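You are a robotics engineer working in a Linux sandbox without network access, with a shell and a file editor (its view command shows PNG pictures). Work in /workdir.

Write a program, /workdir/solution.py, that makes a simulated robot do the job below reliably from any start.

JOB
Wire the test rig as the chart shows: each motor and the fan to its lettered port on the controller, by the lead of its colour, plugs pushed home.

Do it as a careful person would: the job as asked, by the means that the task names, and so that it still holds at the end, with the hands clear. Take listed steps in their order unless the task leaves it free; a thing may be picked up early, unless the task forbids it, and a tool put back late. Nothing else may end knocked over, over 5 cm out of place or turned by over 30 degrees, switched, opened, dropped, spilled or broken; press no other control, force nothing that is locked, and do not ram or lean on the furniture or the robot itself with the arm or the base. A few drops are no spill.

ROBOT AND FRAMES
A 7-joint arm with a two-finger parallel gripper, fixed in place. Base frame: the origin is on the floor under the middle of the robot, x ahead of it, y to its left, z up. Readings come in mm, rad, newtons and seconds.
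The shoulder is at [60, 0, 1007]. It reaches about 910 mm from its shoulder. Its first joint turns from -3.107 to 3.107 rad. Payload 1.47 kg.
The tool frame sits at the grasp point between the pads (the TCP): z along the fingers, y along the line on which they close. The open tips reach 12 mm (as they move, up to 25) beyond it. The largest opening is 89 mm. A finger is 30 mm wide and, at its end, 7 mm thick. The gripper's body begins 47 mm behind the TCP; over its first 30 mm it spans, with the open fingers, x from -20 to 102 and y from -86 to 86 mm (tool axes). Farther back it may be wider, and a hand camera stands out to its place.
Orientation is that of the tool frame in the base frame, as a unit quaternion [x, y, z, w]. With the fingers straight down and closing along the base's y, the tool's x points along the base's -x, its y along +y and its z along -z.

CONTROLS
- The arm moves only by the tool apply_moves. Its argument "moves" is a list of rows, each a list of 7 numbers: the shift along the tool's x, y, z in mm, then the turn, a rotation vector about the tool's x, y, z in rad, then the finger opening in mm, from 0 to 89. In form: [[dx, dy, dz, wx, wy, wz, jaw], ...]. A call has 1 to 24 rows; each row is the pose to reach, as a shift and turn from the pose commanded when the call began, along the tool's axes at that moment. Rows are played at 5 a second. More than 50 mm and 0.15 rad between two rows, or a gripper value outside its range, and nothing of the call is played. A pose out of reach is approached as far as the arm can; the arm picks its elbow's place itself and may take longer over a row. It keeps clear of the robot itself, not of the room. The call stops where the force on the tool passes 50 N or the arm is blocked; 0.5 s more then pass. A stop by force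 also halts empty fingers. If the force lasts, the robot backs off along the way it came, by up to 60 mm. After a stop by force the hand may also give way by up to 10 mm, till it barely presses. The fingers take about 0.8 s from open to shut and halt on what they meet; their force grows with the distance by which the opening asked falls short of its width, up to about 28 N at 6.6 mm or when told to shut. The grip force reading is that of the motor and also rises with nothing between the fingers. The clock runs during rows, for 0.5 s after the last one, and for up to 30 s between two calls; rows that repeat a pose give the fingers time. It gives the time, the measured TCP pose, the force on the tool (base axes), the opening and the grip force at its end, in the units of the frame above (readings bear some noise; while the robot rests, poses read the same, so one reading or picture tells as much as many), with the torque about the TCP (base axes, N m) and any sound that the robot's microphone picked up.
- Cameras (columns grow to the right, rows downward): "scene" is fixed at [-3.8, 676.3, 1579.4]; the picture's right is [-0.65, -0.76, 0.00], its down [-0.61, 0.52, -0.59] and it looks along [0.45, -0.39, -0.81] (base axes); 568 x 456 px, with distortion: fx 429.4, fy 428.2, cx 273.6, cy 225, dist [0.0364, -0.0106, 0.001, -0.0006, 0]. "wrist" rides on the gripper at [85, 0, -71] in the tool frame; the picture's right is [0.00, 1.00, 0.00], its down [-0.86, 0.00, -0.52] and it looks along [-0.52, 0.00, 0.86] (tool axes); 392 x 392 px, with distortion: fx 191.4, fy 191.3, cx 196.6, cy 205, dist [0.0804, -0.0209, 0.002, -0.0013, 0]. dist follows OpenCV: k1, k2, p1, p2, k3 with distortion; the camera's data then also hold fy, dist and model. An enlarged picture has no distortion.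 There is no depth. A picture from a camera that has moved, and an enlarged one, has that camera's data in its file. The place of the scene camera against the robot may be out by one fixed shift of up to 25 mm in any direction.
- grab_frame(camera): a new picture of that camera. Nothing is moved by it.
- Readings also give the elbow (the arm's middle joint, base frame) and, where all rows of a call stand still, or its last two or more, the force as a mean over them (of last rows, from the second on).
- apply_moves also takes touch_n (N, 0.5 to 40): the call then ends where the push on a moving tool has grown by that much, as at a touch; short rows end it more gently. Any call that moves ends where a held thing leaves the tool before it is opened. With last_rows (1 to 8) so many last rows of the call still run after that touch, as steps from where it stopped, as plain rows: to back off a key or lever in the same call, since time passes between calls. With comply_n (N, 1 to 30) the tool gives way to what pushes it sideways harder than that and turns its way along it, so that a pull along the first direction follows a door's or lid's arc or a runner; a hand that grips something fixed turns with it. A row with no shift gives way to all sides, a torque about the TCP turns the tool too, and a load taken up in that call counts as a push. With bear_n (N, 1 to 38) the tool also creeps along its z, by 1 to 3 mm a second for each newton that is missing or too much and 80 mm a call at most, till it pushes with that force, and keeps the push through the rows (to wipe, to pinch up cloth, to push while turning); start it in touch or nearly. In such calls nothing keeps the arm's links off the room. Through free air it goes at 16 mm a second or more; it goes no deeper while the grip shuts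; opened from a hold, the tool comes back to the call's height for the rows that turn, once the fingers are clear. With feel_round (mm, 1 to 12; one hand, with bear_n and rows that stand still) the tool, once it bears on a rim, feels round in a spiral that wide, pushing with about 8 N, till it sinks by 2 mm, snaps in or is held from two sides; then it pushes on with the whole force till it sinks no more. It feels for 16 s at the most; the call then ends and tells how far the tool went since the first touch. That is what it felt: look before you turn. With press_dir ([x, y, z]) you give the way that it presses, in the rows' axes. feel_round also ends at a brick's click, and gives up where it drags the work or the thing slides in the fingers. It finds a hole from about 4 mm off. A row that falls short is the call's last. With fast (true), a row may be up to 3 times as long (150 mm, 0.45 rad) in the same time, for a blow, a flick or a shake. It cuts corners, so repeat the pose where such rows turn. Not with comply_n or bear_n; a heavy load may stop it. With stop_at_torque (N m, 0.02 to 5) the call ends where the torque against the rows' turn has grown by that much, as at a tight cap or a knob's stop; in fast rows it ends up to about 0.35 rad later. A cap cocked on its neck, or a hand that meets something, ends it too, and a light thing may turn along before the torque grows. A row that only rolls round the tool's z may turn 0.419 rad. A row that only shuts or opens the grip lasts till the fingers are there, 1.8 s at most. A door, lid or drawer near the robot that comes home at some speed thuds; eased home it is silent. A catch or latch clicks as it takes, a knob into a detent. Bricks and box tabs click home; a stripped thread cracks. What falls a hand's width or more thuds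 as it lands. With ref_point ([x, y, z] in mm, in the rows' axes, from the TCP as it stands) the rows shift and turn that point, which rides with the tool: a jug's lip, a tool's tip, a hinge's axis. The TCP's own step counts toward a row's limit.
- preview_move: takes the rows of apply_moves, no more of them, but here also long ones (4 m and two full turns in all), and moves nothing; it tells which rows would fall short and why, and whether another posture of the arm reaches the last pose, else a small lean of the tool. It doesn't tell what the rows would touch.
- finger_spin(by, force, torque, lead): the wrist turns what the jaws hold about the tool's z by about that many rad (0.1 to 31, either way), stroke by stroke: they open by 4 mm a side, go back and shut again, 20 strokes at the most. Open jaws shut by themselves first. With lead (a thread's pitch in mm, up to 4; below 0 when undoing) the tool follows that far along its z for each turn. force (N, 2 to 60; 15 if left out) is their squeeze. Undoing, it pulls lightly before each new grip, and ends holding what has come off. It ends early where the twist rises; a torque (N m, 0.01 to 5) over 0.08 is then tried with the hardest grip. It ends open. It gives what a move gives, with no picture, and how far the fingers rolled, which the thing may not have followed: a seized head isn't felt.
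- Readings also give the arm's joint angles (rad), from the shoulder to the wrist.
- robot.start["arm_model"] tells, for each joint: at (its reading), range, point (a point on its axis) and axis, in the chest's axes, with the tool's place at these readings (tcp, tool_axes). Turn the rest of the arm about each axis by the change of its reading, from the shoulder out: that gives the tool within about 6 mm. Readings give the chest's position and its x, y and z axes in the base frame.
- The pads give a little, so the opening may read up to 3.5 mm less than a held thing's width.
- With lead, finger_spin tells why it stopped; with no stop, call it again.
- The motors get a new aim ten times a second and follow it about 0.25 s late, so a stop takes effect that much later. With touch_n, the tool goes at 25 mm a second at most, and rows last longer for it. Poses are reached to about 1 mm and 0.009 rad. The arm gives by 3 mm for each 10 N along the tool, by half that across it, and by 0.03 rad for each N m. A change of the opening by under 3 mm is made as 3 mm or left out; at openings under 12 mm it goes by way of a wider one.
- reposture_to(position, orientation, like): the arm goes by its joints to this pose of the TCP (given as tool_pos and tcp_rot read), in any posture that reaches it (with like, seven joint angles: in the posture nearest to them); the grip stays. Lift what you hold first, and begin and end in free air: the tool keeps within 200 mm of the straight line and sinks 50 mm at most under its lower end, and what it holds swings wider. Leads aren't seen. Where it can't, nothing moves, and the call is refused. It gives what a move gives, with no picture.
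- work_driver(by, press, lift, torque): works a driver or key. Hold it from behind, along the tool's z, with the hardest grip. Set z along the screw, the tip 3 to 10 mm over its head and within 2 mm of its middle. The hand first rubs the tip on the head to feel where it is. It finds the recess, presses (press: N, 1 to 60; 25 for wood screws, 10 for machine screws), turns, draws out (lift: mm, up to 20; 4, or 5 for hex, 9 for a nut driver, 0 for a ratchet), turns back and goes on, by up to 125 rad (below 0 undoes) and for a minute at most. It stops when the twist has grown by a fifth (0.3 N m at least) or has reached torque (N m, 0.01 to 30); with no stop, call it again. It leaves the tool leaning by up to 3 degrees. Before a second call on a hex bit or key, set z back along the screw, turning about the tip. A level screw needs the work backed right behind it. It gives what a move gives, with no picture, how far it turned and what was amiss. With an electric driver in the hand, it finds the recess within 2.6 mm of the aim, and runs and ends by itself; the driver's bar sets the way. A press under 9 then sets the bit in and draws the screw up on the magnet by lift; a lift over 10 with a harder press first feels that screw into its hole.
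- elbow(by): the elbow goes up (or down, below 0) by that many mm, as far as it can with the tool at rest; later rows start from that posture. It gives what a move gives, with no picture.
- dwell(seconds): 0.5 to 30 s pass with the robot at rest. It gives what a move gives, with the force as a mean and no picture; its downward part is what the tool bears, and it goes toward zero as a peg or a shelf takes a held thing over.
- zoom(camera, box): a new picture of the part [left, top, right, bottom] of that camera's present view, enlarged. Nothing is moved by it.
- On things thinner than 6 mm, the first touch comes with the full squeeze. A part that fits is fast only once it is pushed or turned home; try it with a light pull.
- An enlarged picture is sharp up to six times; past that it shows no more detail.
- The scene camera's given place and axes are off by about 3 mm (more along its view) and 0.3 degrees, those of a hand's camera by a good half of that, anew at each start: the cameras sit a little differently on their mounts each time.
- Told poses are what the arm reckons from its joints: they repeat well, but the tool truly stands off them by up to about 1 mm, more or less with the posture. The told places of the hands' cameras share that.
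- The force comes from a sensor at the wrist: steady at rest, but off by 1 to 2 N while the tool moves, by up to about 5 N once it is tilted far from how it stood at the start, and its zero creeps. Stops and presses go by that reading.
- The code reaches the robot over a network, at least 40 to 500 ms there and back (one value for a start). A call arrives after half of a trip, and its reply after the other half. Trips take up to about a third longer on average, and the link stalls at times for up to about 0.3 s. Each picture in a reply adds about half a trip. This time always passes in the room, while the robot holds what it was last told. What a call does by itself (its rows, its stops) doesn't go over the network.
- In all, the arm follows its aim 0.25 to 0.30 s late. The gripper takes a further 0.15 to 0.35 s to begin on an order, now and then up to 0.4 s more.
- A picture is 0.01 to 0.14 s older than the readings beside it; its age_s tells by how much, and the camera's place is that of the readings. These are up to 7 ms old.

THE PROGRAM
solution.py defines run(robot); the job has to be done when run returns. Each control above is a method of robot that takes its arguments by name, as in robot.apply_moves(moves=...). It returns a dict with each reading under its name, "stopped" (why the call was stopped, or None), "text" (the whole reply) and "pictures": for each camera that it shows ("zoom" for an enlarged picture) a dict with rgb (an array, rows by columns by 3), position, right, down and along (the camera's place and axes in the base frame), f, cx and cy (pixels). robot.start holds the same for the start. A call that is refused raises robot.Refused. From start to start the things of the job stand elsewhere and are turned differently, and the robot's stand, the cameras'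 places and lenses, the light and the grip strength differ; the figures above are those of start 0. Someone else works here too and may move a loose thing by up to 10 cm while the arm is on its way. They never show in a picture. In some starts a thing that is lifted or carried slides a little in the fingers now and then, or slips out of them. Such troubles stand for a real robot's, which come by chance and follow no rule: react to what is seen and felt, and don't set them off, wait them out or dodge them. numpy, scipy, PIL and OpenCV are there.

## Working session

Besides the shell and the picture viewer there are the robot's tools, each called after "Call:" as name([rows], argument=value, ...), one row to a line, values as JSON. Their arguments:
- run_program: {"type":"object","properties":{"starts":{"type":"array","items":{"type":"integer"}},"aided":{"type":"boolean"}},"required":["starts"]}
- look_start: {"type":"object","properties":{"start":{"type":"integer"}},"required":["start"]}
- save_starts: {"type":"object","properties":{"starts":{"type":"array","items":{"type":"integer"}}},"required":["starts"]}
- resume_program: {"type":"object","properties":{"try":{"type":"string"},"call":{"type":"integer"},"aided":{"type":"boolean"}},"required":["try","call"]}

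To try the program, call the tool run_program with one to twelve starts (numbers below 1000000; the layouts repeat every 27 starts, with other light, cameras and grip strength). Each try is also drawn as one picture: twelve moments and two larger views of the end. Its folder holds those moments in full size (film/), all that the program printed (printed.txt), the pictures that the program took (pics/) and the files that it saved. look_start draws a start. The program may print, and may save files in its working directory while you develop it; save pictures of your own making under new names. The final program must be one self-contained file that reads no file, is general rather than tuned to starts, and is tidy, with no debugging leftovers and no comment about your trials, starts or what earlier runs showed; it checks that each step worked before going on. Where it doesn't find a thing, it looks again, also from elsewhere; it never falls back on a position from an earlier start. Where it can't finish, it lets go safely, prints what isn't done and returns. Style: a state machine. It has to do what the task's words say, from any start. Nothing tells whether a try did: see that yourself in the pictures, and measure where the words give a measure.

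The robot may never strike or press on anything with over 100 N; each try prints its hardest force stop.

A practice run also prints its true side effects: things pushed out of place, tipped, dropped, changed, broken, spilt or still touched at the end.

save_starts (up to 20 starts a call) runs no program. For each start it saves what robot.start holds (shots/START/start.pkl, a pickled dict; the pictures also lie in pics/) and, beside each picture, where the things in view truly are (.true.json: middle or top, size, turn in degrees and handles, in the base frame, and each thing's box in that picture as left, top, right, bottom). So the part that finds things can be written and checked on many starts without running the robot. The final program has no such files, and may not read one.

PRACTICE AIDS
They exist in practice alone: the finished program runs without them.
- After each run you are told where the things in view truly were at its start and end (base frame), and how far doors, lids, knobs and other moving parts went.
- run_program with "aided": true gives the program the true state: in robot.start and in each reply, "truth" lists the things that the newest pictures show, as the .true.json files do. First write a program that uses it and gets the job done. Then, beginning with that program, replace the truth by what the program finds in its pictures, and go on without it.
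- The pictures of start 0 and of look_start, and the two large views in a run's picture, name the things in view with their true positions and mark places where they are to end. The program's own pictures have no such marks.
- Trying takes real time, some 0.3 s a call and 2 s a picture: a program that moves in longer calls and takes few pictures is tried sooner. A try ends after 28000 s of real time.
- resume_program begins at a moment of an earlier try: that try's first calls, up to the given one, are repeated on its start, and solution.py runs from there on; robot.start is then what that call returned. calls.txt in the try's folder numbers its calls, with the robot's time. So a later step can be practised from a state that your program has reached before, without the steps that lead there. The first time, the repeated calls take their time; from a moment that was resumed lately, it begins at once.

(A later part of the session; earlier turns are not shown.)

Call:
run_program(starts=[2,7,25])

```text
start 2: the program ran to its end; ended at 632 s after 465 calls; force stops 0; side effects: none; picture: runs/014_start2/film.png
truly, at the start (base frame, mm): red lead middle [329.0, 228.0, 742.0]; red plug middle [127.0, 386.0, 746.0], turned 52.0 degrees; red plug middle [530.0, 70.0, 746.0], turned -128.0 degrees; green lead middle [123.0, 435.0, 743.0]; green plug middle [-5.0, 560.0, 746.0], turned 46.0 degrees; green plug middle [251.0, 309.0, 746.0], turned -134.0 degrees; blue lead middle [505.0, 143.0, 743.0]; blue plug middle [388.0, 278.0, 746.0], turned 41.0 degrees; blue plug middle [623.0, 8.0, 746.0], turned -139.0 degrees; yellow lead middle [474.0, 442.0, 743.0]; yellow plug middle [288.0, 619.0, 746.0], turned 46.0 degrees; yellow plug middle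 [660.0, 265.0, 746.0], turned -134.0 degrees; white lead middle [539.0, 427.0, 742.0]; white plug middle [335.0, 622.0, 746.0], turned 46.0 degrees; white plug middle [743.0, 232.0, 746.0], turned -134.0 degrees
truly, at the end (base frame, mm): red lead middle [232.0, 339.0, 757.0]; red plug middle [189.0, 529.0, 780.0], turned -45.0 degrees; red plug middle [412.0, 306.0, 780.0], turned -46.0 degrees; green lead middle [245.0, 357.0, 762.0]; green plug middle [249.0, 469.0, 780.0], turned -45.0 degrees; green plug middle [327.0, 391.0, 780.0], turned -45.0 degrees; blue lead middle [423.0, 170.0, 770.0]; blue plug middle [440.0, 278.0, 780.0], turned 135.0 degrees; blue plug middle [518.0, 200.0, 781.0], turned -45.0 degrees; yellow lead middle [388.0, 181.0, 755.0]; yellow plug middle [356.0, 363.0, 780.0], turned -44.0 degrees; yellow plug middle [578.0, 140.0, 780.0], turned -46.0 degrees; white lead middle [432.0, 133.0, 754.0]; white plug middle [384.0, 335.0, 780.0], turned -45.0 degrees; white plug middle [642.0, 77.0, 780.0], turned -45.0 degrees

start 7: the program ran to its end; ended at 474 s after 391 calls; force stops 0; side effects: none; picture: runs/014_start7/film.png
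truly, at the start (base frame, mm): red lead middle [475.0, -91.0, 742.0]; red plug middle [487.0, 165.0, 746.0], turned -3.0 degrees; red plug middle [463.0, -347.0, 746.0], turned 177.0 degrees; green lead middle [402.0, 8.0, 743.0]; green plug middle [395.0, 187.0, 746.0], turned 2.0 degrees; green plug middle [408.0, -170.0, 746.0], turned -178.0 degrees; blue lead middle [388.0, -334.0, 743.0]; blue plug middle [354.0, -158.0, 746.0], turned 11.0 degrees; blue plug middle [423.0, -510.0, 746.0], turned -169.0 degrees; yellow lead middle [625.0, -199.0, 743.0]; yellow plug middle [627.0, 58.0, 746.0], turned 0.0 degrees; yellow plug middle [623.0, -455.0, 746.0], turned 180.0 degrees; white lead middle [693.0, -172.0, 742.0]; white plug middle [703.0, 110.0, 746.0], turned -2.0 degrees; white plug middle [682.0, -453.0, 746.0], turned 178.0 degrees
truly, at the end (base frame, mm): red lead middle [475.0, -91.0, 742.0]; red plug middle [487.0, 165.0, 746.0], turned -3.0 degrees; red plug middle [463.0, -347.0, 746.0], turned 177.0 degrees; green lead middle [418.0, -51.0, 763.0]; green plug middle [508.0, 5.0, 780.0], turned -90.0 degrees; green plug middle [508.0, -105.0, 780.0], turned -90.0 degrees; blue lead middle [415.0, -324.0, 762.0]; blue plug middle [508.0, -265.0, 780.0], turned -90.0 degrees; blue plug middle [508.0, -375.0, 780.0], turned -90.0 degrees; yellow lead middle [625.0, -199.0, 743.0]; yellow plug middle [627.0, 58.0, 746.0], turned 0.0 degrees; yellow plug middle [623.0, -455.0, 746.0], turned 180.0 degrees; white lead middle [693.0, -172.0, 742.0]; white plug middle [703.0, 110.0, 746.0], turned -2.0 degrees; white plug middle [682.0, -453.0, 746.0], turned 178.0 degrees
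Not done: the red lead, the yellow lead, the white lead

start 25: the program ran to its end; ended at 389 s after 328 calls; force stops 0; side effects: none; picture: runs/014_start25/film.png
truly, at the start (base frame, mm): red lead middle [493.0, -62.0, 743.0]; red plug middle [475.0, 194.0, 746.0], turned 2.0 degrees; red plug middle [519.0, -317.0, 750.0], turned -172.0 degrees; green lead middle [529.0, 237.0, 744.0]; green plug middle [595.0, 403.0, 746.0], turned -20.0 degrees; green plug middle [449.0, 78.0, 747.0], turned 151.0 degrees; blue lead middle [525.0, -333.0, 743.0]; blue plug middle [468.0, -163.0, 746.0], turned 18.0 degrees; blue plug middle [579.0, -504.0, 746.0], turned -162.0 degrees; yellow lead middle [768.0, 4.0, 743.0]; yellow plug middle [800.0, 258.0, 746.0], turned -7.0 degrees; yellow plug middle [736.0, -251.0, 746.0], turned 173.0 degrees; white lead middle [827.0, -37.0, 742.0]; white plug middle [872.0, 242.0, 746.0], turned -9.0 degrees; white plug middle [782.0, -315.0, 746.0], turned 171.0 degrees
truly, at the end (base frame, mm): red lead middle [552.0, -23.0, 743.0]; red plug middle [471.0, 188.0, 746.0], turned 25.0 degrees; red plug middle [443.0, -148.0, 746.0], turned 85.0 degrees; green lead middle [515.0, 100.0, 760.0]; green plug middle [608.0, 45.0, 780.0], turned -90.0 degrees; green plug middle [608.0, 156.0, 780.0], turned -90.0 degrees; blue lead middle [516.0, -147.0, 751.0]; blue plug middle [550.0, 2.0, 746.0], turned -12.0 degrees; blue plug middle [608.0, -225.0, 780.0], turned -90.0 degrees; yellow lead middle [768.0, 4.0, 743.0]; yellow plug middle [800.0, 258.0, 746.0], turned -7.0 degrees; yellow plug middle [736.0, -251.0, 746.0], turned 173.0 degrees; white lead middle [827.0, -37.0, 742.0]; white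 plug middle [872.0, 242.0, 746.0], turned -9.0 degrees; white plug middle [782.0, -315.0, 746.0], turned 171.0 degrees
Not done: the red lead, the blue lead, the yellow lead, the white lead
```

```bash
cd /workdir; ls runs | tail; grep -n "SETBACK\|!!" runs/014_start7/log.txt | head -40; echo; grep -n "SETBACK\|!!" runs/014_start25/log.txt | head -40; wc -l src/*.py
```

```text
012_start1
012_start2
012_start3
012_start4
012_start5
013_start2
013_start7
014_start2
014_start25
014_start7
72:   SETBACK Setback('the plug is not where it was') 
76:   !! 229.7 None ['out of reach, approached as far as the arm can: row 8 (row 8: joint 1 at its end (1 is at the shoulder); short by 15.0 mm and 0.07 rad)']
77:   SETBACK Setback('a pose was out of reach') 
81:   !! 232.8 None ['out of reach, approached as far as the arm can: row 1 (row 1: joint 1 at its end (1 is at the shoulder); short by 18.0 mm and 0.087 rad)']
82:   SETBACK Setback('a pose was out of reach') 
86:   !! 235.8 None ['out of reach, approached as far as the arm can: row 1 (row 1: joint 1 at its end (1 is at the shoulder); short by 18.0 mm and 0.087 rad)']
87:   SETBACK Setback('a pose was out of reach') 
91:   !! 239.0 None ['out of reach, approached as far as the arm can: row 1 (row 1: joint 1 at its end (1 is at the shoulder); short by 18.0 mm and 0.087 rad)']
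92:   SETBACK Setback('a pose was out of reach') 
96:   !! 242.0 None ['out of reach, approached as far as the arm can: row 1 (row 1: joint 1 at its end (1 is at the shoulder); short by 18.0 mm and 0.087 rad)']
97:   SETBACK Setback('a pose was out of reach') 
101:   !! 245.2 None ['out of reach, approached as far as the arm can: row 1 (row 1: joint 1 at its end (1 is at the shoulder); short by 18.0 mm and 0.087 rad)']
102:   SETBACK Setback('a pose was out of reach') 
106:   !! 248.2 None ['out of reach, approached as far as the arm can: row 1 (row 1: joint 1 at its end (1 is at the shoulder); short by 18.0 mm and 0.087 rad)']
107:   SETBACK Setback('a pose was out of reach') 
111:   !! 251.2 None ['out of reach, approached as far as the arm can: row 1 (row 1: joint 1 at its end (1 is at the shoulder); short by 21.0 mm and 0.105 rad)']
112:   SETBACK Setback('a pose was out of reach') 
116:   !! 254.3 None ['out of reach, approached as far as the arm can: row 1 (row 1: joint 1 at its end (1 is at the shoulder); short by 21.0 mm and 0.105 rad)']
117:   SETBACK Setback('a pose was out of reach') 
121:   !! 257.3 None ['out of reach, approached as far as the arm can: row 1 (row 1: joint 1 at its end (1 is at the shoulder); short by 20.0 mm and 0.087 rad)']
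122:   SETBACK Setback('a pose was out of reach') 
126:   !! 260.5 None ['out of reach, approached as far as the arm can: row 1 (row 1: joint 1 at its end (1 is at the shoulder); short by 20.0 mm and 0.087 rad)']
127:   SETBACK Setback('a pose was out of reach') 
131:   !! 263.5 None ['out of reach, approached as far as the arm can: row 1 (row 1: joint 1 at its end (1 is at the shoulder); short by 20.0 mm and 0.087 rad)']
132:   SETBACK Setback('a pose was out of reach') 
136:   !! 266.6 None ['out of reach, approached as far as the arm can: row 1 (row 1: joint 1 at its end (1 is at the shoulder); short by 20.0 mm and 0.087 rad)']
137:   SETBACK Setback('a pose was out of reach') 
141:   !! 269.8 None ['out of reach, approached as far as the arm can: row 1 (row 1: joint 1 at its end (1 is at the shoulder); short by 20.0 mm and 0.087 rad)']
142:   SETBACK Setback('a pose was out of reach') 
146:   !! 272.8 None ['out of reach, approached as far as the arm can: row 1 (row 1: joint 1 at its end (1 is at the shoulder); short by 20.0 mm and 0.087 rad)']
147:   SETBACK Setback('a pose was out of reach') 
151:   !! 275.8 None ['out of reach, approached as far as the arm can: row 1 (row 1: joint 1 at its end (1 is at the shoulder); short by 20.0 mm and 0.087 rad)']
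152:   SETBACK Setback('a pose was out of reach') 
156:   !! 278.8 None ['out of reach, approached as far as the arm can: row 1 (row 1: joint 1 at its end (1 is at the shoulder); short by 20.0 mm and 0.087 rad)']
157:   SETBACK Setback('a pose was out of reach') 
161:   !! 281.8 None ['out of reach, approached as far as the arm can: row 1 (row 1: joint 1 at its end (1 is at the shoulder); short by 20.0 mm and 0.087 rad)']
162:   SETBACK Setback('a pose was out of reach') 
166:   !! 285.3 None ['out of reach, approached as far as the arm can: row 1 (row 1: joint 1 at its end (1 is at the shoulder); short by 20.0 mm and 0.087 rad)']
167:   SETBACK Setback('a pose was out of reach') 
171:   !! 288.3 None ['out of reach, approached as far as the arm can: row 1 (row 1: joint 1 at its end (1 is at the shoulder); short by 24.0 mm and 0.105 rad)']

25:   !! 100.2 None ['heard: pop']
76:   !! 251.4 None ['out of reach, approached as far as the arm can: row 4 (row 4: joint 6, 7 at its end (1 is at the shoulder); short by 8.0 mm and 0.087 rad)']
77:   SETBACK Setback('a pose was out of reach') 
80:   !! 253.1 None ['out of reach, approached as far as the arm can: row 1 (row 1: joint 6, 7 at its end (1 is at the shoulder); short by 9.0 mm and 0.0 rad)']
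81:   SETBACK Setback('a pose was out of reach') 
84:   !! 254.9 None ['out of reach, approached as far as the arm can: row 1 (row 1: joint 6, 7 at its end (1 is at the shoulder); short by 9.0 mm and 0.0 rad)']
85:   SETBACK Setback('a pose was out of reach') 
88:   !! 256.6 None ['out of reach, approached as far as the arm can: row 1 (row 1: joint 6, 7 at its end (1 is at the shoulder); short by 9.0 mm and 0.0 rad)']
89:   SETBACK Setback('a pose was out of reach') 
92:   !! 258.3 None ['out of reach, approached as far as the arm can: row 1 (row 1: joint 6, 7 at its end (1 is at the shoulder); short by 9.0 mm and 0.0 rad)']
93:   SETBACK Setback('a pose was out of reach') 
96:   !! 260.1 None ['out of reach, approached as far as the arm can: row 1 (row 1: joint 6, 7 at its end (1 is at the shoulder); short by 9.0 mm and 0.0 rad)']
97:   SETBACK Setback('a pose was out of reach') 
100:   !! 261.8 None ['out of reach, approached as far as the arm can: row 1 (row 1: joint 6, 7 at its end (1 is at the shoulder); short by 9.0 mm and 0.0 rad)']
101:   SETBACK Setback('a pose was out of reach') 
104:   !! 263.6 None ['out of reach, approached as far as the arm can: row 1 (row 1: joint 6, 7 at its end (1 is at the shoulder); short by 9.0 mm and 0.0 rad)']
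105:   SETBACK Setback('a pose was out of reach') 
108:   !! 265.3 None ['out of reach, approached as far as the arm can: row 1 (row 1: joint 6, 7 at its end (1 is at the shoulder); short by 9.0 mm and 0.0 rad)']
109:   SETBACK Setback('a pose was out of reach') 
112:   !! 267.0 None ['out of reach, approached as far as the arm can: row 1 (row 1: joint 6, 7 at its end (1 is at the shoulder); short by 9.0 mm and 0.0 rad)']
113:   SETBACK Setback('a pose was out of reach') 
116:   !! 268.8 None ['out of reach, approached as far as the arm can: row 1 (row 1: joint 6, 7 at its end (1 is at the shoulder); short by 9.0 mm and 0.0 rad)']
117:   SETBACK Setback('a pose was out of reach') 
120:   !! 270.5 None ['out of reach, approached as far as the arm can: row 1 (row 1: joint 6, 7 at its end (1 is at the shoulder); short by 12.0 mm and 0.0 rad)']
121:   SETBACK Setback('a pose was out of reach') 
124:   !! 272.2 None ['out of reach, approached as far as the arm can: row 1 (row 1: joint 6, 7 at its end (1 is at the shoulder); short by 12.0 mm and 0.0 rad)']
125:   SETBACK Setback('a pose was out of reach') 
128:   !! 274.0 None ['out of reach, approached as far as the arm can: row 1 (row 1: joint 6, 7 at its end (1 is at the shoulder); short by 12.0 mm and 0.0 rad)']
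129:   SETBACK Setback('a pose was out of reach') 
132:   !! 275.7 None ['out of reach, approached as far as the arm can: row 1 (row 1: joint 6, 7 at its end (1 is at the shoulder); short by 12.0 mm and 0.0 rad)']
133:   SETBACK Setback('a pose was out of reach') 
136:   !! 277.5 None ['out of reach, approached as far as the arm can: row 1 (row 1: joint 6, 7 at its end (1 is at the shoulder); short by 12.0 mm and 0.0 rad)']
137:   SETBACK Setback('a pose was out of reach') 
140:   !! 279.2 None ['out of reach, approached as far as the arm can: row 1 (row 1: joint 6, 7 at its end (1 is at the shoulder); short by 12.0 mm and 0.0 rad)']
141:   SETBACK Setback('a pose was out of reach') 
144:   !! 281.0 None ['out of reach, approached as far as the arm can: row 1 (row 1: joint 6, 7 at its end (1 is at the shoulder); short by 12.0 mm and 0.0 rad)']
145:   SETBACK Setback('a pose was out of reach') 
148:   !! 282.7 None ['out of reach, approached as far as the arm can: row 1 (row 1: joint 6, 7 at its end (1 is at the shoulder); short by 12.0 mm and 0.0 rad)']
149:   SETBACK Setback('a pose was out of reach') 
152:   !! 284.4 None ['out of reach, approached as far as the arm can: row 1 (row 1: joint 6, 7 at its end (1 is at the shoulder); short by 12.0 mm and 0.0 rad)']
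  201 src/10_core.py
  143 src/20_rig.py
  142 src/30_plug.py
  111 src/35_map.py
  201 src/40_arm.py
   98 src/50_grasp.py
  507 src/60_job.py
 1403 total
```

```bash
cd /workdir; cat src/10_core.py src/40_arm.py src/50_grasp.py
```

```text
"""Wire the test rig: each motor and the fan to its lettered port, by the lead of its colour.

Lengths are in mm, angles in rad, forces in N. A pose is a 4x4 matrix.
Rig axes: x to the right as seen from the front, y into the rig, z up; the origin is on the
bench under the middle of the controller's front.
Plug axes: x toward the nose, y across the wide side, z up; the origin is the body's middle.
"""
import functools
import itertools
from dataclasses import dataclass, field

import cv2
import numpy as np
from scipy import linalg, ndimage, optimize
from scipy.spatial.transform import Rotation

# Log chroma (red/green, blue/green) of each colour against that of the bench.
CHROMA = {"red": (0.84, 0.21), "green": (-0.9, -0.22), "blue": (-0.55, 0.76),
          "yellow": (0.06, -0.88), "white": (-0.11, 0.25)}
LEAD_LENGTH = {"red": 513, "green": 358, "blue": 358, "yellow": 513, "white": 563}

BENCH_Z = 740.0
SOCKET_HEIGHT = 40.0
PORT_XS = (-80.0, -40.0, 0.0, 40.0, 80.0)
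DEVICE_XS = (-275.0, -190.0, 190.0, 275.0, 365.0)
CONTROLLER = (-108, 108, 0, 70, 0, 73)
BENCH = (-560, 640, -200, 380)
UP = np.array([0.0, 0.0, 1.0])

TIP = 24.5
WIDE_OPEN = 89.0
SAFE_HEIGHT = 130.0
FRONT_LANE, BACK_LANE = -110.0, 135.0
WRIST_LENGTH, WRIST_OFFSET = 247.0, 76.0
MIN_STRETCH, MAX_STRETCH, MAX_TWIST = 152.0, 642.0, 2.9


class Setback(Exception):
    """A step did not work; the hand has to be brought to safety before going on."""


# ---------------------------------------------------------------- geometry

def make_pose(rotation=np.eye(3), position=(0, 0, 0)):
    pose = np.eye(4)
    pose[:3, :3], pose[:3, 3] = rotation, position
    return pose


def turn(vector):
    return Rotation.from_rotvec(vector).as_matrix()


def rotvec(rotation):
    return Rotation.from_matrix(rotation).as_rotvec()


def inverse(pose):
    return make_pose(pose[:3, :3].T, -pose[:3, :3].T @ pose[:3, 3])


def apply(pose, points):
    return np.asarray(points, float) @ pose[:3, :3].T + pose[:3, 3]


def shifted(pose, shift):
    return make_pose(pose[:3, :3], pose[:3, 3] + shift)


def unit(vector):
    vector = np.asarray(vector, float)
    return vector / np.maximum(np.linalg.norm(vector, axis=-1, keepdims=True), 1e-9)


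def wrap(angle):
    return (angle + np.pi) % (2 * np.pi) - np.pi


def bearing(vector):
    return float(np.arctan2(vector[1], vector[0]))


def level(angle):
    return np.array([np.cos(angle), np.sin(angle), 0.0])


def corners(box):
    return np.array(list(itertools.product(box[0:2], box[2:4], box[4:6])), float)


def box_distance(points, boxes):
    """Signed distance of each point from the nearest of the boxes (x0, x1, y0, y1, z0, z1)."""
    boxes = np.asarray(boxes, float)
    points = np.asarray(points, float)[..., None, :]
    gap = np.maximum(boxes[:, 0::2] - points, points - boxes[:, 1::2])
    outside = np.linalg.norm(np.maximum(gap, 0), axis=-1)
    return (outside + np.minimum(gap.max(-1), 0)).min(-1)


def device_boxes(x, fan=False):
    """Base, socket housing and body of a motor or of the fan."""
    boxes = [(x - 29, x + 29, -1, 66, 0, 20), (x - 14, x + 14, 0, 12, 20, 52)]
    if fan:
        return boxes + [(x - 27, x + 27, 12, 48, 20, 80)]
    return boxes + [(x - 21, x + 21, 12, 54, 20, 62), (x - 8, x + 8, 25, 41, 62, 86)]


def rig_boxes():
    boxes = [CONTROLLER, (-130, 130, 24, 46, 0, 5)]
    for x in DEVICE_XS:
        boxes += device_boxes(x, fan=x == DEVICE_XS[-1])
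    return boxes


# ---------------------------------------------------------------- pictures

class View:
    """A picture with the camera that took it."""

    def __init__(self, picture):
        self.rgb = np.asarray(picture["rgb"], np.float32)
        axes = np.column_stack([picture[key] for key in ("right", "down", "along")])
        self.pose = make_pose(Rotation.from_matrix(axes).as_matrix(), picture["position"])
        self.focal = np.array([picture["f"], picture.get("fy", picture["f"])], float)
        self.centre = np.array([picture["cx"], picture["cy"]], float)
        dist = picture.get("dist")
        self.dist = np.zeros(5) if dist is None else np.asarray(dist, float)
        self.shape = self.rgb.shape[:2]
        self.hidden = np.zeros(self.shape, bool)

    @property
    def origin(self):
        return self.pose[:3, 3]

    def project(self, points):
        local = (np.asarray(points, float) - self.origin) @ self.pose[:3, :3]
        flat = local[..., :2] / np.maximum(local[..., 2:], 1.0)
        if self.dist.any():
            k1, k2, p1, p2, k3 = self.dist
            x, y = flat[..., 0], flat[..., 1]
            r2 = np.minimum(x * x + y * y, 2.5)
            gain = 1 + r2 * (k1 + r2 * (k2 + r2 * k3))
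            flat = np.stack([x * gain + 2 * p1 * x * y + p2 * (r2 + 2 * x * x),
                             y * gain + p1 * (r2 + 2 * y * y) + 2 * p2 * x * y], -1)
        return flat * self.focal + self.centre

    def inside(self, pixels, margin=0):
        limit = np.array(self.shape[::-1]) - 1 - margin
        return np.all((pixels >= margin) & (pixels <= limit), -1)

    def outline(self, points):
        """Mask of the convex hull of the points."""
        mask = np.zeros(self.shape, np.uint8)
        pixels = np.clip(self.project(points), -4000, 4000)
        cv2.fillConvexPoly(mask, cv2.convexHull(np.round(pixels * 16).astype(np.int32)), 1, shift=4)
        return mask.astype(bool)

    def outline_boxes(self, pose, boxes):
        return np.any([self.outline(apply(pose, corners(box))) for box in boxes], 0)

    def rectify(self, frame, xs, ys, shadow=False):
        """Colours on the xy plane of a frame (rows follow ys), and where they were in sight."""
        grid = np.stack([*np.meshgrid(xs, ys), np.zeros((len(ys), len(xs)))], -1)
        pixels = self.project(apply(frame, grid)).astype(np.float32)
        colours = cv2.remap(self.rgb, pixels, None, cv2.INTER_LINEAR, borderMode=cv2.BORDER_REPLICATE)
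        hidden = cv2.remap((self.hidden | shadow).astype(np.uint8), pixels, None, cv2.INTER_NEAREST)
        return colours, self.inside(pixels) & (hidden == 0)


def log_colour(rgb):
    """Log chroma (red/green, blue/green) and log brightness."""
    logs = np.log(np.asarray(rgb, np.float32) + 8)
    red, green, blue = logs[..., 0], logs[..., 1], logs[..., 2]
    return np.stack([red - green, blue - green, (red + green + blue) / 3], -1)


def bench_colour(rgb):
    """Log colour of the wooden bench: the middle of the brighter tan pixels."""
    logs = log_colour(rgb).reshape(-1, 3)
    tan = logs[(abs(logs[:, 0] - 0.17) < 0.15) & (abs(logs[:, 1] + 0.38) < 0.18)]
    if len(tan) < 50:
        return np.median(logs, 0)
    return np.median(tan[tan[:, 2] >= np.percentile(tan[:, 2], 40)], 0)


def ramp(value, low, high):
    return np.clip((value - low) / (high - low), 0, 1)


def tint(colour, name):
    """How far log colours, taken against the bench, look like the named one (0 to 1)."""
    if name == "black":
        return ramp(colour[..., 2], -0.55, -0.9) * ramp(np.linalg.norm(colour[..., :2], axis=-1), 0.6, 0.45)
    hue = np.array(CHROMA[name])
    share = colour[..., :2] @ hue / (hue @ hue)
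    stray = abs(colour[..., :2] @ [hue[1], -hue[0]]) / (hue @ hue)
    if name == "white":
        return (ramp(share, 0.3, 0.6) * ramp(share, 2.0, 1.6) * ramp(stray, 0.75, 0.5)
                * ramp(colour[..., 2], -0.45, -0.2))
    lowest = 0.55 if name == "blue" else 0.3
    return ramp(share, lowest, lowest + 0.2) * ramp(stray / np.maximum(share, 0.3), 0.55, 0.35)


# ---------------------------------------------------------------- the arm

def tool_rotation(heading, pitch=0.0, roll=0.0):
    """Fingers down with the camera toward the heading, then tipped forward and rolled."""
    ahead = level(heading)
    upright = np.column_stack([ahead, np.cross(-UP, ahead), -UP])
    return turn(ahead * roll) @ upright @ turn([0, pitch, 0])


def leaning_rotation(heading, lean):
    """Fingers down with the camera toward the heading, then tipped along a level vector."""
    return turn(np.cross(-UP, lean)) @ tool_rotation(heading)


def heading_and_lean(rotation):
    axis = np.cross(-UP, rotation[:, 2])
    angle = np.arctan2(np.linalg.norm(axis), -rotation[2, 2])
    swing = unit(axis) * angle
    return bearing(turn(-swing) @ rotation[:, 0]), np.cross(swing, -UP)


def finger_boxes(opening):
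    """The fingers and their links in tool axes."""
    half = opening / 2
    tip = TIP - 12.5 * ramp(opening, 30, 89) ** 2
    boxes = []
    for inner, outer, length, top, bottom in ((0, 7, 16, -14, 0), (5, 14, 8, -20, -7.5), (0, 18, 14, -46, -38)):
        for side in (-1, 1):
            span = sorted((side * (half + inner), side * (half + outer)))
            boxes.append((-length, length, *span, top, tip + bottom))
    return boxes


class Arm:
    """The robot's controls, with the commanded tool pose kept in step."""

    def __init__(self, robot):
        self.robot = robot
        self.shoulder = np.add(robot.start["chest position"], robot.start["arm_model"]["point"][1])
        self.note(robot.start)
        self.pose = self.measured
        self.jaw = WIDE_OPEN
        self.lens = View(robot.start["pictures"]["wrist"])
        self.mounts = [inverse(self.measured) @ self.lens.pose]
        self.lens_error = np.zeros(3)

    def note(self, reply):
        self.reply = reply
        self.measured = make_pose(Rotation.from_quat(reply["tcp_rot"]).as_matrix(), reply["tool_pos"])
        self.force = np.array(reply["ft_force"], float)
        self.width = reply["gripper_width"]
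        return reply

    @property
    def mount(self):
        """Pose of the wrist camera in tool axes, as a mean over all readings."""
        mean = np.mean(self.mounts, 0)
        return make_pose(Rotation.from_matrix(mean[:3, :3]).as_matrix(), mean[:3, 3] - self.lens_error)

    def azimuth(self, point):
        return bearing(point - self.shoulder)

    def strain(self, pose):
        """Shoulder-to-wrist distance at a tool pose, and the turn of the last joint."""
        along = pose[:3, 2]
        back = self.shoulder - (pose[:3, 3] - WRIST_LENGTH * along)
        across = back - (back @ along) * along
        stretch = np.hypot(back @ along, np.linalg.norm(across) - WRIST_OFFSET)
        return stretch, np.arctan2(across @ pose[:3, 1], -across @ pose[:3, 0])

    def excess(self, pose, spare=0.0):
        """How far a pose is out of reach."""
        stretch, twist = self.strain(pose)
        return max(0, MIN_STRETCH + spare - stretch, stretch - MAX_STRETCH + spare, 200 * (abs(twist) - MAX_TWIST))

    def reaches(self, pose, spare=0.0):
        return self.excess(pose, spare) == 0

    def stance(self, position, heading):
        """The most upright pose that reaches the position, or else the one that comes nearest."""
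        outward = level(self.azimuth(position))
        poses = (make_pose(leaning_rotation(heading, outward * np.radians(lean)), position)
                 for lean in sorted(range(-30, 73, 3), key=abs))
        return min(poses, key=lambda pose: self.excess(pose, 15))

    def path(self, waypoints, step, split=1):
        """Poses through the waypoints, split to a row; the hand never turns through the last joint's stop."""
        poses = [self.pose]
        for end in waypoints:
            states = []
            for pose in (poses[-1], end):
                heading, lean = heading_and_lean(pose[:3, :3])
                azimuth = self.azimuth(pose[:3, 3])
                states.append(np.r_[pose[:3, 3], lean, azimuth + wrap(heading - azimuth)])
            change = states[1] - states[0]
            if np.linalg.norm(rotvec(poses[-1][:3, :3].T @ end[:3, :3])) < 0.3:
                change[6] = wrap(change[6])
            rows = max(np.linalg.norm(change[:3]) / step, (np.linalg.norm(change[3:6]) + abs(change[6])) / 0.12)
            for state in np.linspace(states[0], states[0] + change, int(np.ceil(rows * split - 1e-6)) + 1)[1:]:
                poses.append(make_pose(leaning_rotation(state[6], state[3:6]), state[:3]))
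        return poses

    def play(self, poses, touch=None):
        """Play the poses as the rows of one call; tells whether the touch came."""
        steps = [inverse(self.pose) @ pose for pose in poses]
        rows = [[*map(float, step[:3, 3]), *map(float, rotvec(step[:3, :3])), float(self.jaw)] for step in steps]
        reply = self.note(self.robot.apply_moves(moves=rows, **({} if touch is None else {"touch_n": touch})))
        if not reply["stopped"] and "out of reach" not in reply["text"]:
            self.pose = poses[-1]
            return False
        self.pose = self.measured
        if touch is None or "as much as was asked" not in reply["text"]:
            raise Setback(reply["stopped"] or "a pose was out of reach")
        return True

    def move(self, *waypoints, step=45.0, jaw=None, touch=None):
        """Go through the waypoints. With touch, tells whether something was met on the way."""
        if jaw is not None:
            self.jaw = jaw
        poses = self.path(waypoints, step)[1:] or [self.pose]
        return any(self.play(poses[first:first + 24], touch) for first in range(0, len(poses), 24))

    def glide(self, *waypoints):
        """Go through the waypoints so smoothly that a hanging lead does not swing."""
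        poses = self.path(waypoints, 45.0, 50)
        times = np.arange(1, 25) / 24
        shares = times - np.sin(2 * np.pi * times) / (2 * np.pi)
        legs = int(np.ceil(len(poses) / 600))
        for leg in range(legs):
            self.play([poses[round((leg + share) / legs * (len(poses) - 1))] for share in shares])

    def shift(self, vector, **options):
        return self.move(shifted(self.pose, vector), **options)

    def raised(self, pose, height):
        """The pose lifted to a height over the bench, leaning more where it has to."""
        lifted = shifted(pose, UP * max(0, BENCH_Z + height - pose[2, 3]))
        return lifted if self.reaches(lifted) else self.stance(lifted[:3, 3], heading_and_lean(pose[:3, :3])[0])

    def travel(self, pose, **options):
        """Go to the pose by way of a safe height."""
        height = max(SAFE_HEIGHT, self.pose[2, 3] - BENCH_Z, pose[2, 3] - BENCH_Z)
        self.move(self.raised(self.pose, SAFE_HEIGHT), self.raised(pose, min(height, 250)), pose, **options)

    def reposture(self, pose):
        """Go by the joints to the pose, with the elbow up."""
        like = [self.azimuth(pose[:3, 3]), 0.0, 0.0, 1.8, 0.0, 1.3, float(self.strain(pose)[1])]
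        self.note(self.robot.reposture_to(
            position=pose[:3, 3].tolist(), like=like,
            orientation=Rotation.from_matrix(pose[:3, :3]).as_quat().tolist()))
        self.pose = pose

    def picture(self, reply, name):
        view = View(reply["pictures"][name])
        self.mounts.append(inverse(self.measured) @ view.pose)
        view.pose = shifted(view.pose, -self.measured[:3, :3] @ self.lens_error)
        self.pose = view.pose @ inverse(self.mount)
        padded = [np.add(box, (-3, 3, -2, 3, 0, 3)) for box in finger_boxes(self.width)]
        view.hidden = view.outline_boxes(self.pose, padded + [(-30, 36, -70, 70, -80, -38)])
        return view

    def glance(self):
        """The wrist camera's whole picture."""
        return self.picture(self.robot.grab_frame(camera="wrist"), "wrist")

    def look(self, points):
        """An enlarged wrist picture that shows all the points."""
        self.lens.pose = self.pose @ self.mount
        size = np.array(self.lens.shape[::-1])
        pixels = self.lens.project(points)
        span = int(np.clip(np.ptp(pixels, axis=0).max() / 2, size.min() / 12 + 1, size.min() / 2))
        middle = (pixels.min(0) + pixels.max(0)) / 2
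        column, row = np.clip(middle, span, size - span).astype(int).tolist()
        box = [column - span, row - span, column + span, row + span]
        return self.picture(self.robot.zoom(camera="wrist", box=box), "zoom")

    def viewpoint(self, points, eye):
        """The easiest tool pose that shows the points, past the fingers, from near the eye."""
        mount = self.mount
        azimuth = self.azimuth(eye)
        now = wrap(heading_and_lean(self.pose[:3, :3])[0] - self.azimuth(self.pose[:3, 3]))
        stances = np.radians(list(itertools.product(range(-150, 151, 15), range(-16, 41, 4), range(-12, 13, 12))))
        effort = abs(stances - (now, 0, 0)) @ (0.1, 0.3, 1.0) + abs(stances[:, 0]) * 0.05
        rotations = [tool_rotation(azimuth + turned, pitch, roll) for turned, pitch, roll in stances[np.argsort(effort)]]
        for pull, rise in ((0, 0), (0, 40), (40, 0), (-40, 0), (40, 40), (80, 0), (-40, 60), (80, 60), (130, 0),
                           (130, 60), (-80, 100), (190, 0), (190, 60), (260, 30)):
            origin = eye - pull * level(azimuth) + rise * UP
            for rotation in rotations:
                right, down, along = ((points - origin) @ rotation @ mount[:3, :3]).T
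                pose = make_pose(rotation, origin - rotation @ mount[:3, 3])
                if (np.all((down > -1.02 * along) & (down < 0.12 * along) & (abs(right) < 0.98 * along))
                        and pose[2, 3] > BENCH_Z + SAFE_HEIGHT and self.reaches(pose, 20)):
                    return pose
        raise Setback("no place to look from")

    def visit(self, points, eye):
        """Go to a viewpoint and look at the points."""
        self.travel(self.viewpoint(points, eye))
        return self.look(points)


# ---------------------------------------------------------------- choosing grasps

@dataclass
class Grasp:
    """A tool pose to close the fingers at. A firm grasp is good enough to push a plug home."""
    pose: np.ndarray
    opening: float
    firm: bool
    cost: float

    def above(self, height):
        """The pose on the way in: along the fingers for the last 20 mm, straight down before that."""
        return shifted(self.pose, -min(height, 20) * self.pose[:3, 2] + max(height - 20, 0) * UP)


@functools.lru_cache(maxsize=None)
def hand_points(opening):
    """Points over the underside and flanks of the hand and its camera, in tool axes."""
    half = opening / 2
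    outlines = (
        (16, ((half, TIP), (half + 7, TIP), (half + 7, -14))),
        (8, ((half + 14, 17), (half + 14, -14), (half + 19, -21))),
        (7, ((half + 19, -21), (half + 31, -31), (half + 44, -35), (half + 53, -42), (50, -70))),
        (26, ((0, -46), (51, -46))), (32, ((51, -46), (51, -100))), (38, ((51, -100), (45, -260))))
    points = []
    for length, outline in outlines:
        for start, end in zip(outline, outline[1:]):
            for y, z in np.linspace(start, end, int(np.hypot(*np.subtract(end, start)) / 5) + 2):
                points += [(x, side * y, z) for x in np.linspace(-length, length, 5) for side in (-1, 1)]
    for x, z in ((-56, -80), (-38, -80), (50, -106), (76, -76), (96, -63), (104, -75), (111, -88)):
        points += [(x, y, z) for y in (-22, -11, 0, 11, 22)]
    return np.array(points)


def clearance(plan, pose, points, margin=3):
    """Least height of the points over the obstacles within the margin of them."""
    local = apply(inverse(plan.rig) @ pose, points)
    nearby = local[:, None] + np.array([(1, 0, 0), (-1, 0, 0), (0, 1, 0), (0, -1, 0)]) * margin
    heights = plan.sample(plan.heights, nearby).max(1)
    return np.min(local[:, 2] - heights, where=heights > 0, initial=100)


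def pinch_pose(centre, heading, pitch, roll, opening, front, floor):
    """Tool pose around a thing, its pads ending front mm ahead of the centre and just over the floor."""
    rotation = tool_rotation(heading, pitch, roll)
    tips = corners((-16, 16, -opening / 2 - 7, opening / 2 + 7, TIP, TIP)) @ rotation.T
    ahead = level(heading)
    conditions = np.array([rotation[:, 1], ahead, UP])
    values = (0, front - (tips @ ahead).max(), floor + 0.5 - centre[2] - tips[:, 2].min())
    return make_pose(rotation, centre + np.linalg.solve(conditions, values))


def on_side(plug):
    return abs(plug[2, 1]) > abs(plug[2, 2])


def plug_grasp(arm, plan, plug, clutter):
    """The best grasp on a plug that lies at this pose, or None. clutter is the layer of the other leads."""
    centre, heading, slope = plug[:3, 3], bearing(plug[:3, 0]), np.arcsin(plug[2, 0])
    floor = max(BENCH_Z, centre[2] - (10.5 if on_side(plug) else 7.5))
    top = np.pad(patch((-12, 12, -7, 7)), ((0, 0), (0, 1)))
    covered = plan.sample(clutter, apply(inverse(plan.rig) @ plug, top)).mean()
    choices = []
    for opening, backward, pitch, roll, lift in itertools.product(
            (28.0, 24.0), (False, True), (2, 7, 12, 20, 28, 36, -5, -14, -22),
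            (0, 5, -5, 10, -10, 14, -14, 18, -18), (0, 4)):
        firm = not (backward or lift or on_side(plug)) and 0 < pitch < 13 and abs(roll) < 11
        cost = 0.1 * abs(pitch - 2) + 0.3 * abs(roll) + 6 * (not firm) + (opening < 28) + lift / 2 + 40 * covered
        if not (lift and abs(roll) > 5):
            choices.append((cost, firm, opening, backward, np.radians(pitch), np.radians(roll), lift))
    best = None
    for cost, firm, opening, backward, pitch, roll, lift in sorted(choices):
        if best and best.cost <= cost:
            break
        tilt = pitch + (-slope if backward else slope)
        front = 32 * np.cos(tilt) - 7 if pitch > 0.25 else 7.5
        pose = pinch_pose(centre, heading + np.pi * backward, tilt, roll, opening, front, floor + lift)
        grasp = Grasp(pose, opening, firm, cost)
        if not (arm.reaches(pose) and arm.reaches(grasp.above(90))):
            continue
        if min(clearance(plan, stage, hand_points(opening)) for stage in (pose, grasp.above(20))) < 3:
            continue
        tips = patch((-16, 16, 9.5, opening / 2 + 7), (-16, 16, -opening / 2 - 7, -9.5))
        tips = apply(inverse(plan.rig) @ pose, np.column_stack([tips, np.full(len(tips), TIP)]))
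        grasp.cost += 80 * np.mean(plan.sample(clutter, tips) * (tips[:, 2] < 4))
        best = grasp if best is None or grasp.cost < best.cost else best
    return best


def hanging(rotation, length):
    """For a plug held at this rotation: the way to the tip of the plug that hangs from it, and where that one faces."""
    tail = -rotation[:, 0]
    bend = np.arccos(-tail[2])
    facing = turn(unit(np.cross(tail, -UP)) * bend) @ rotation[:, 2]
    share = bend / (np.pi / 2)
    return 55 * share ** 1.3 * level(bearing(tail)) - (length + 21 - 38 * share ** 2) * UP, facing
```

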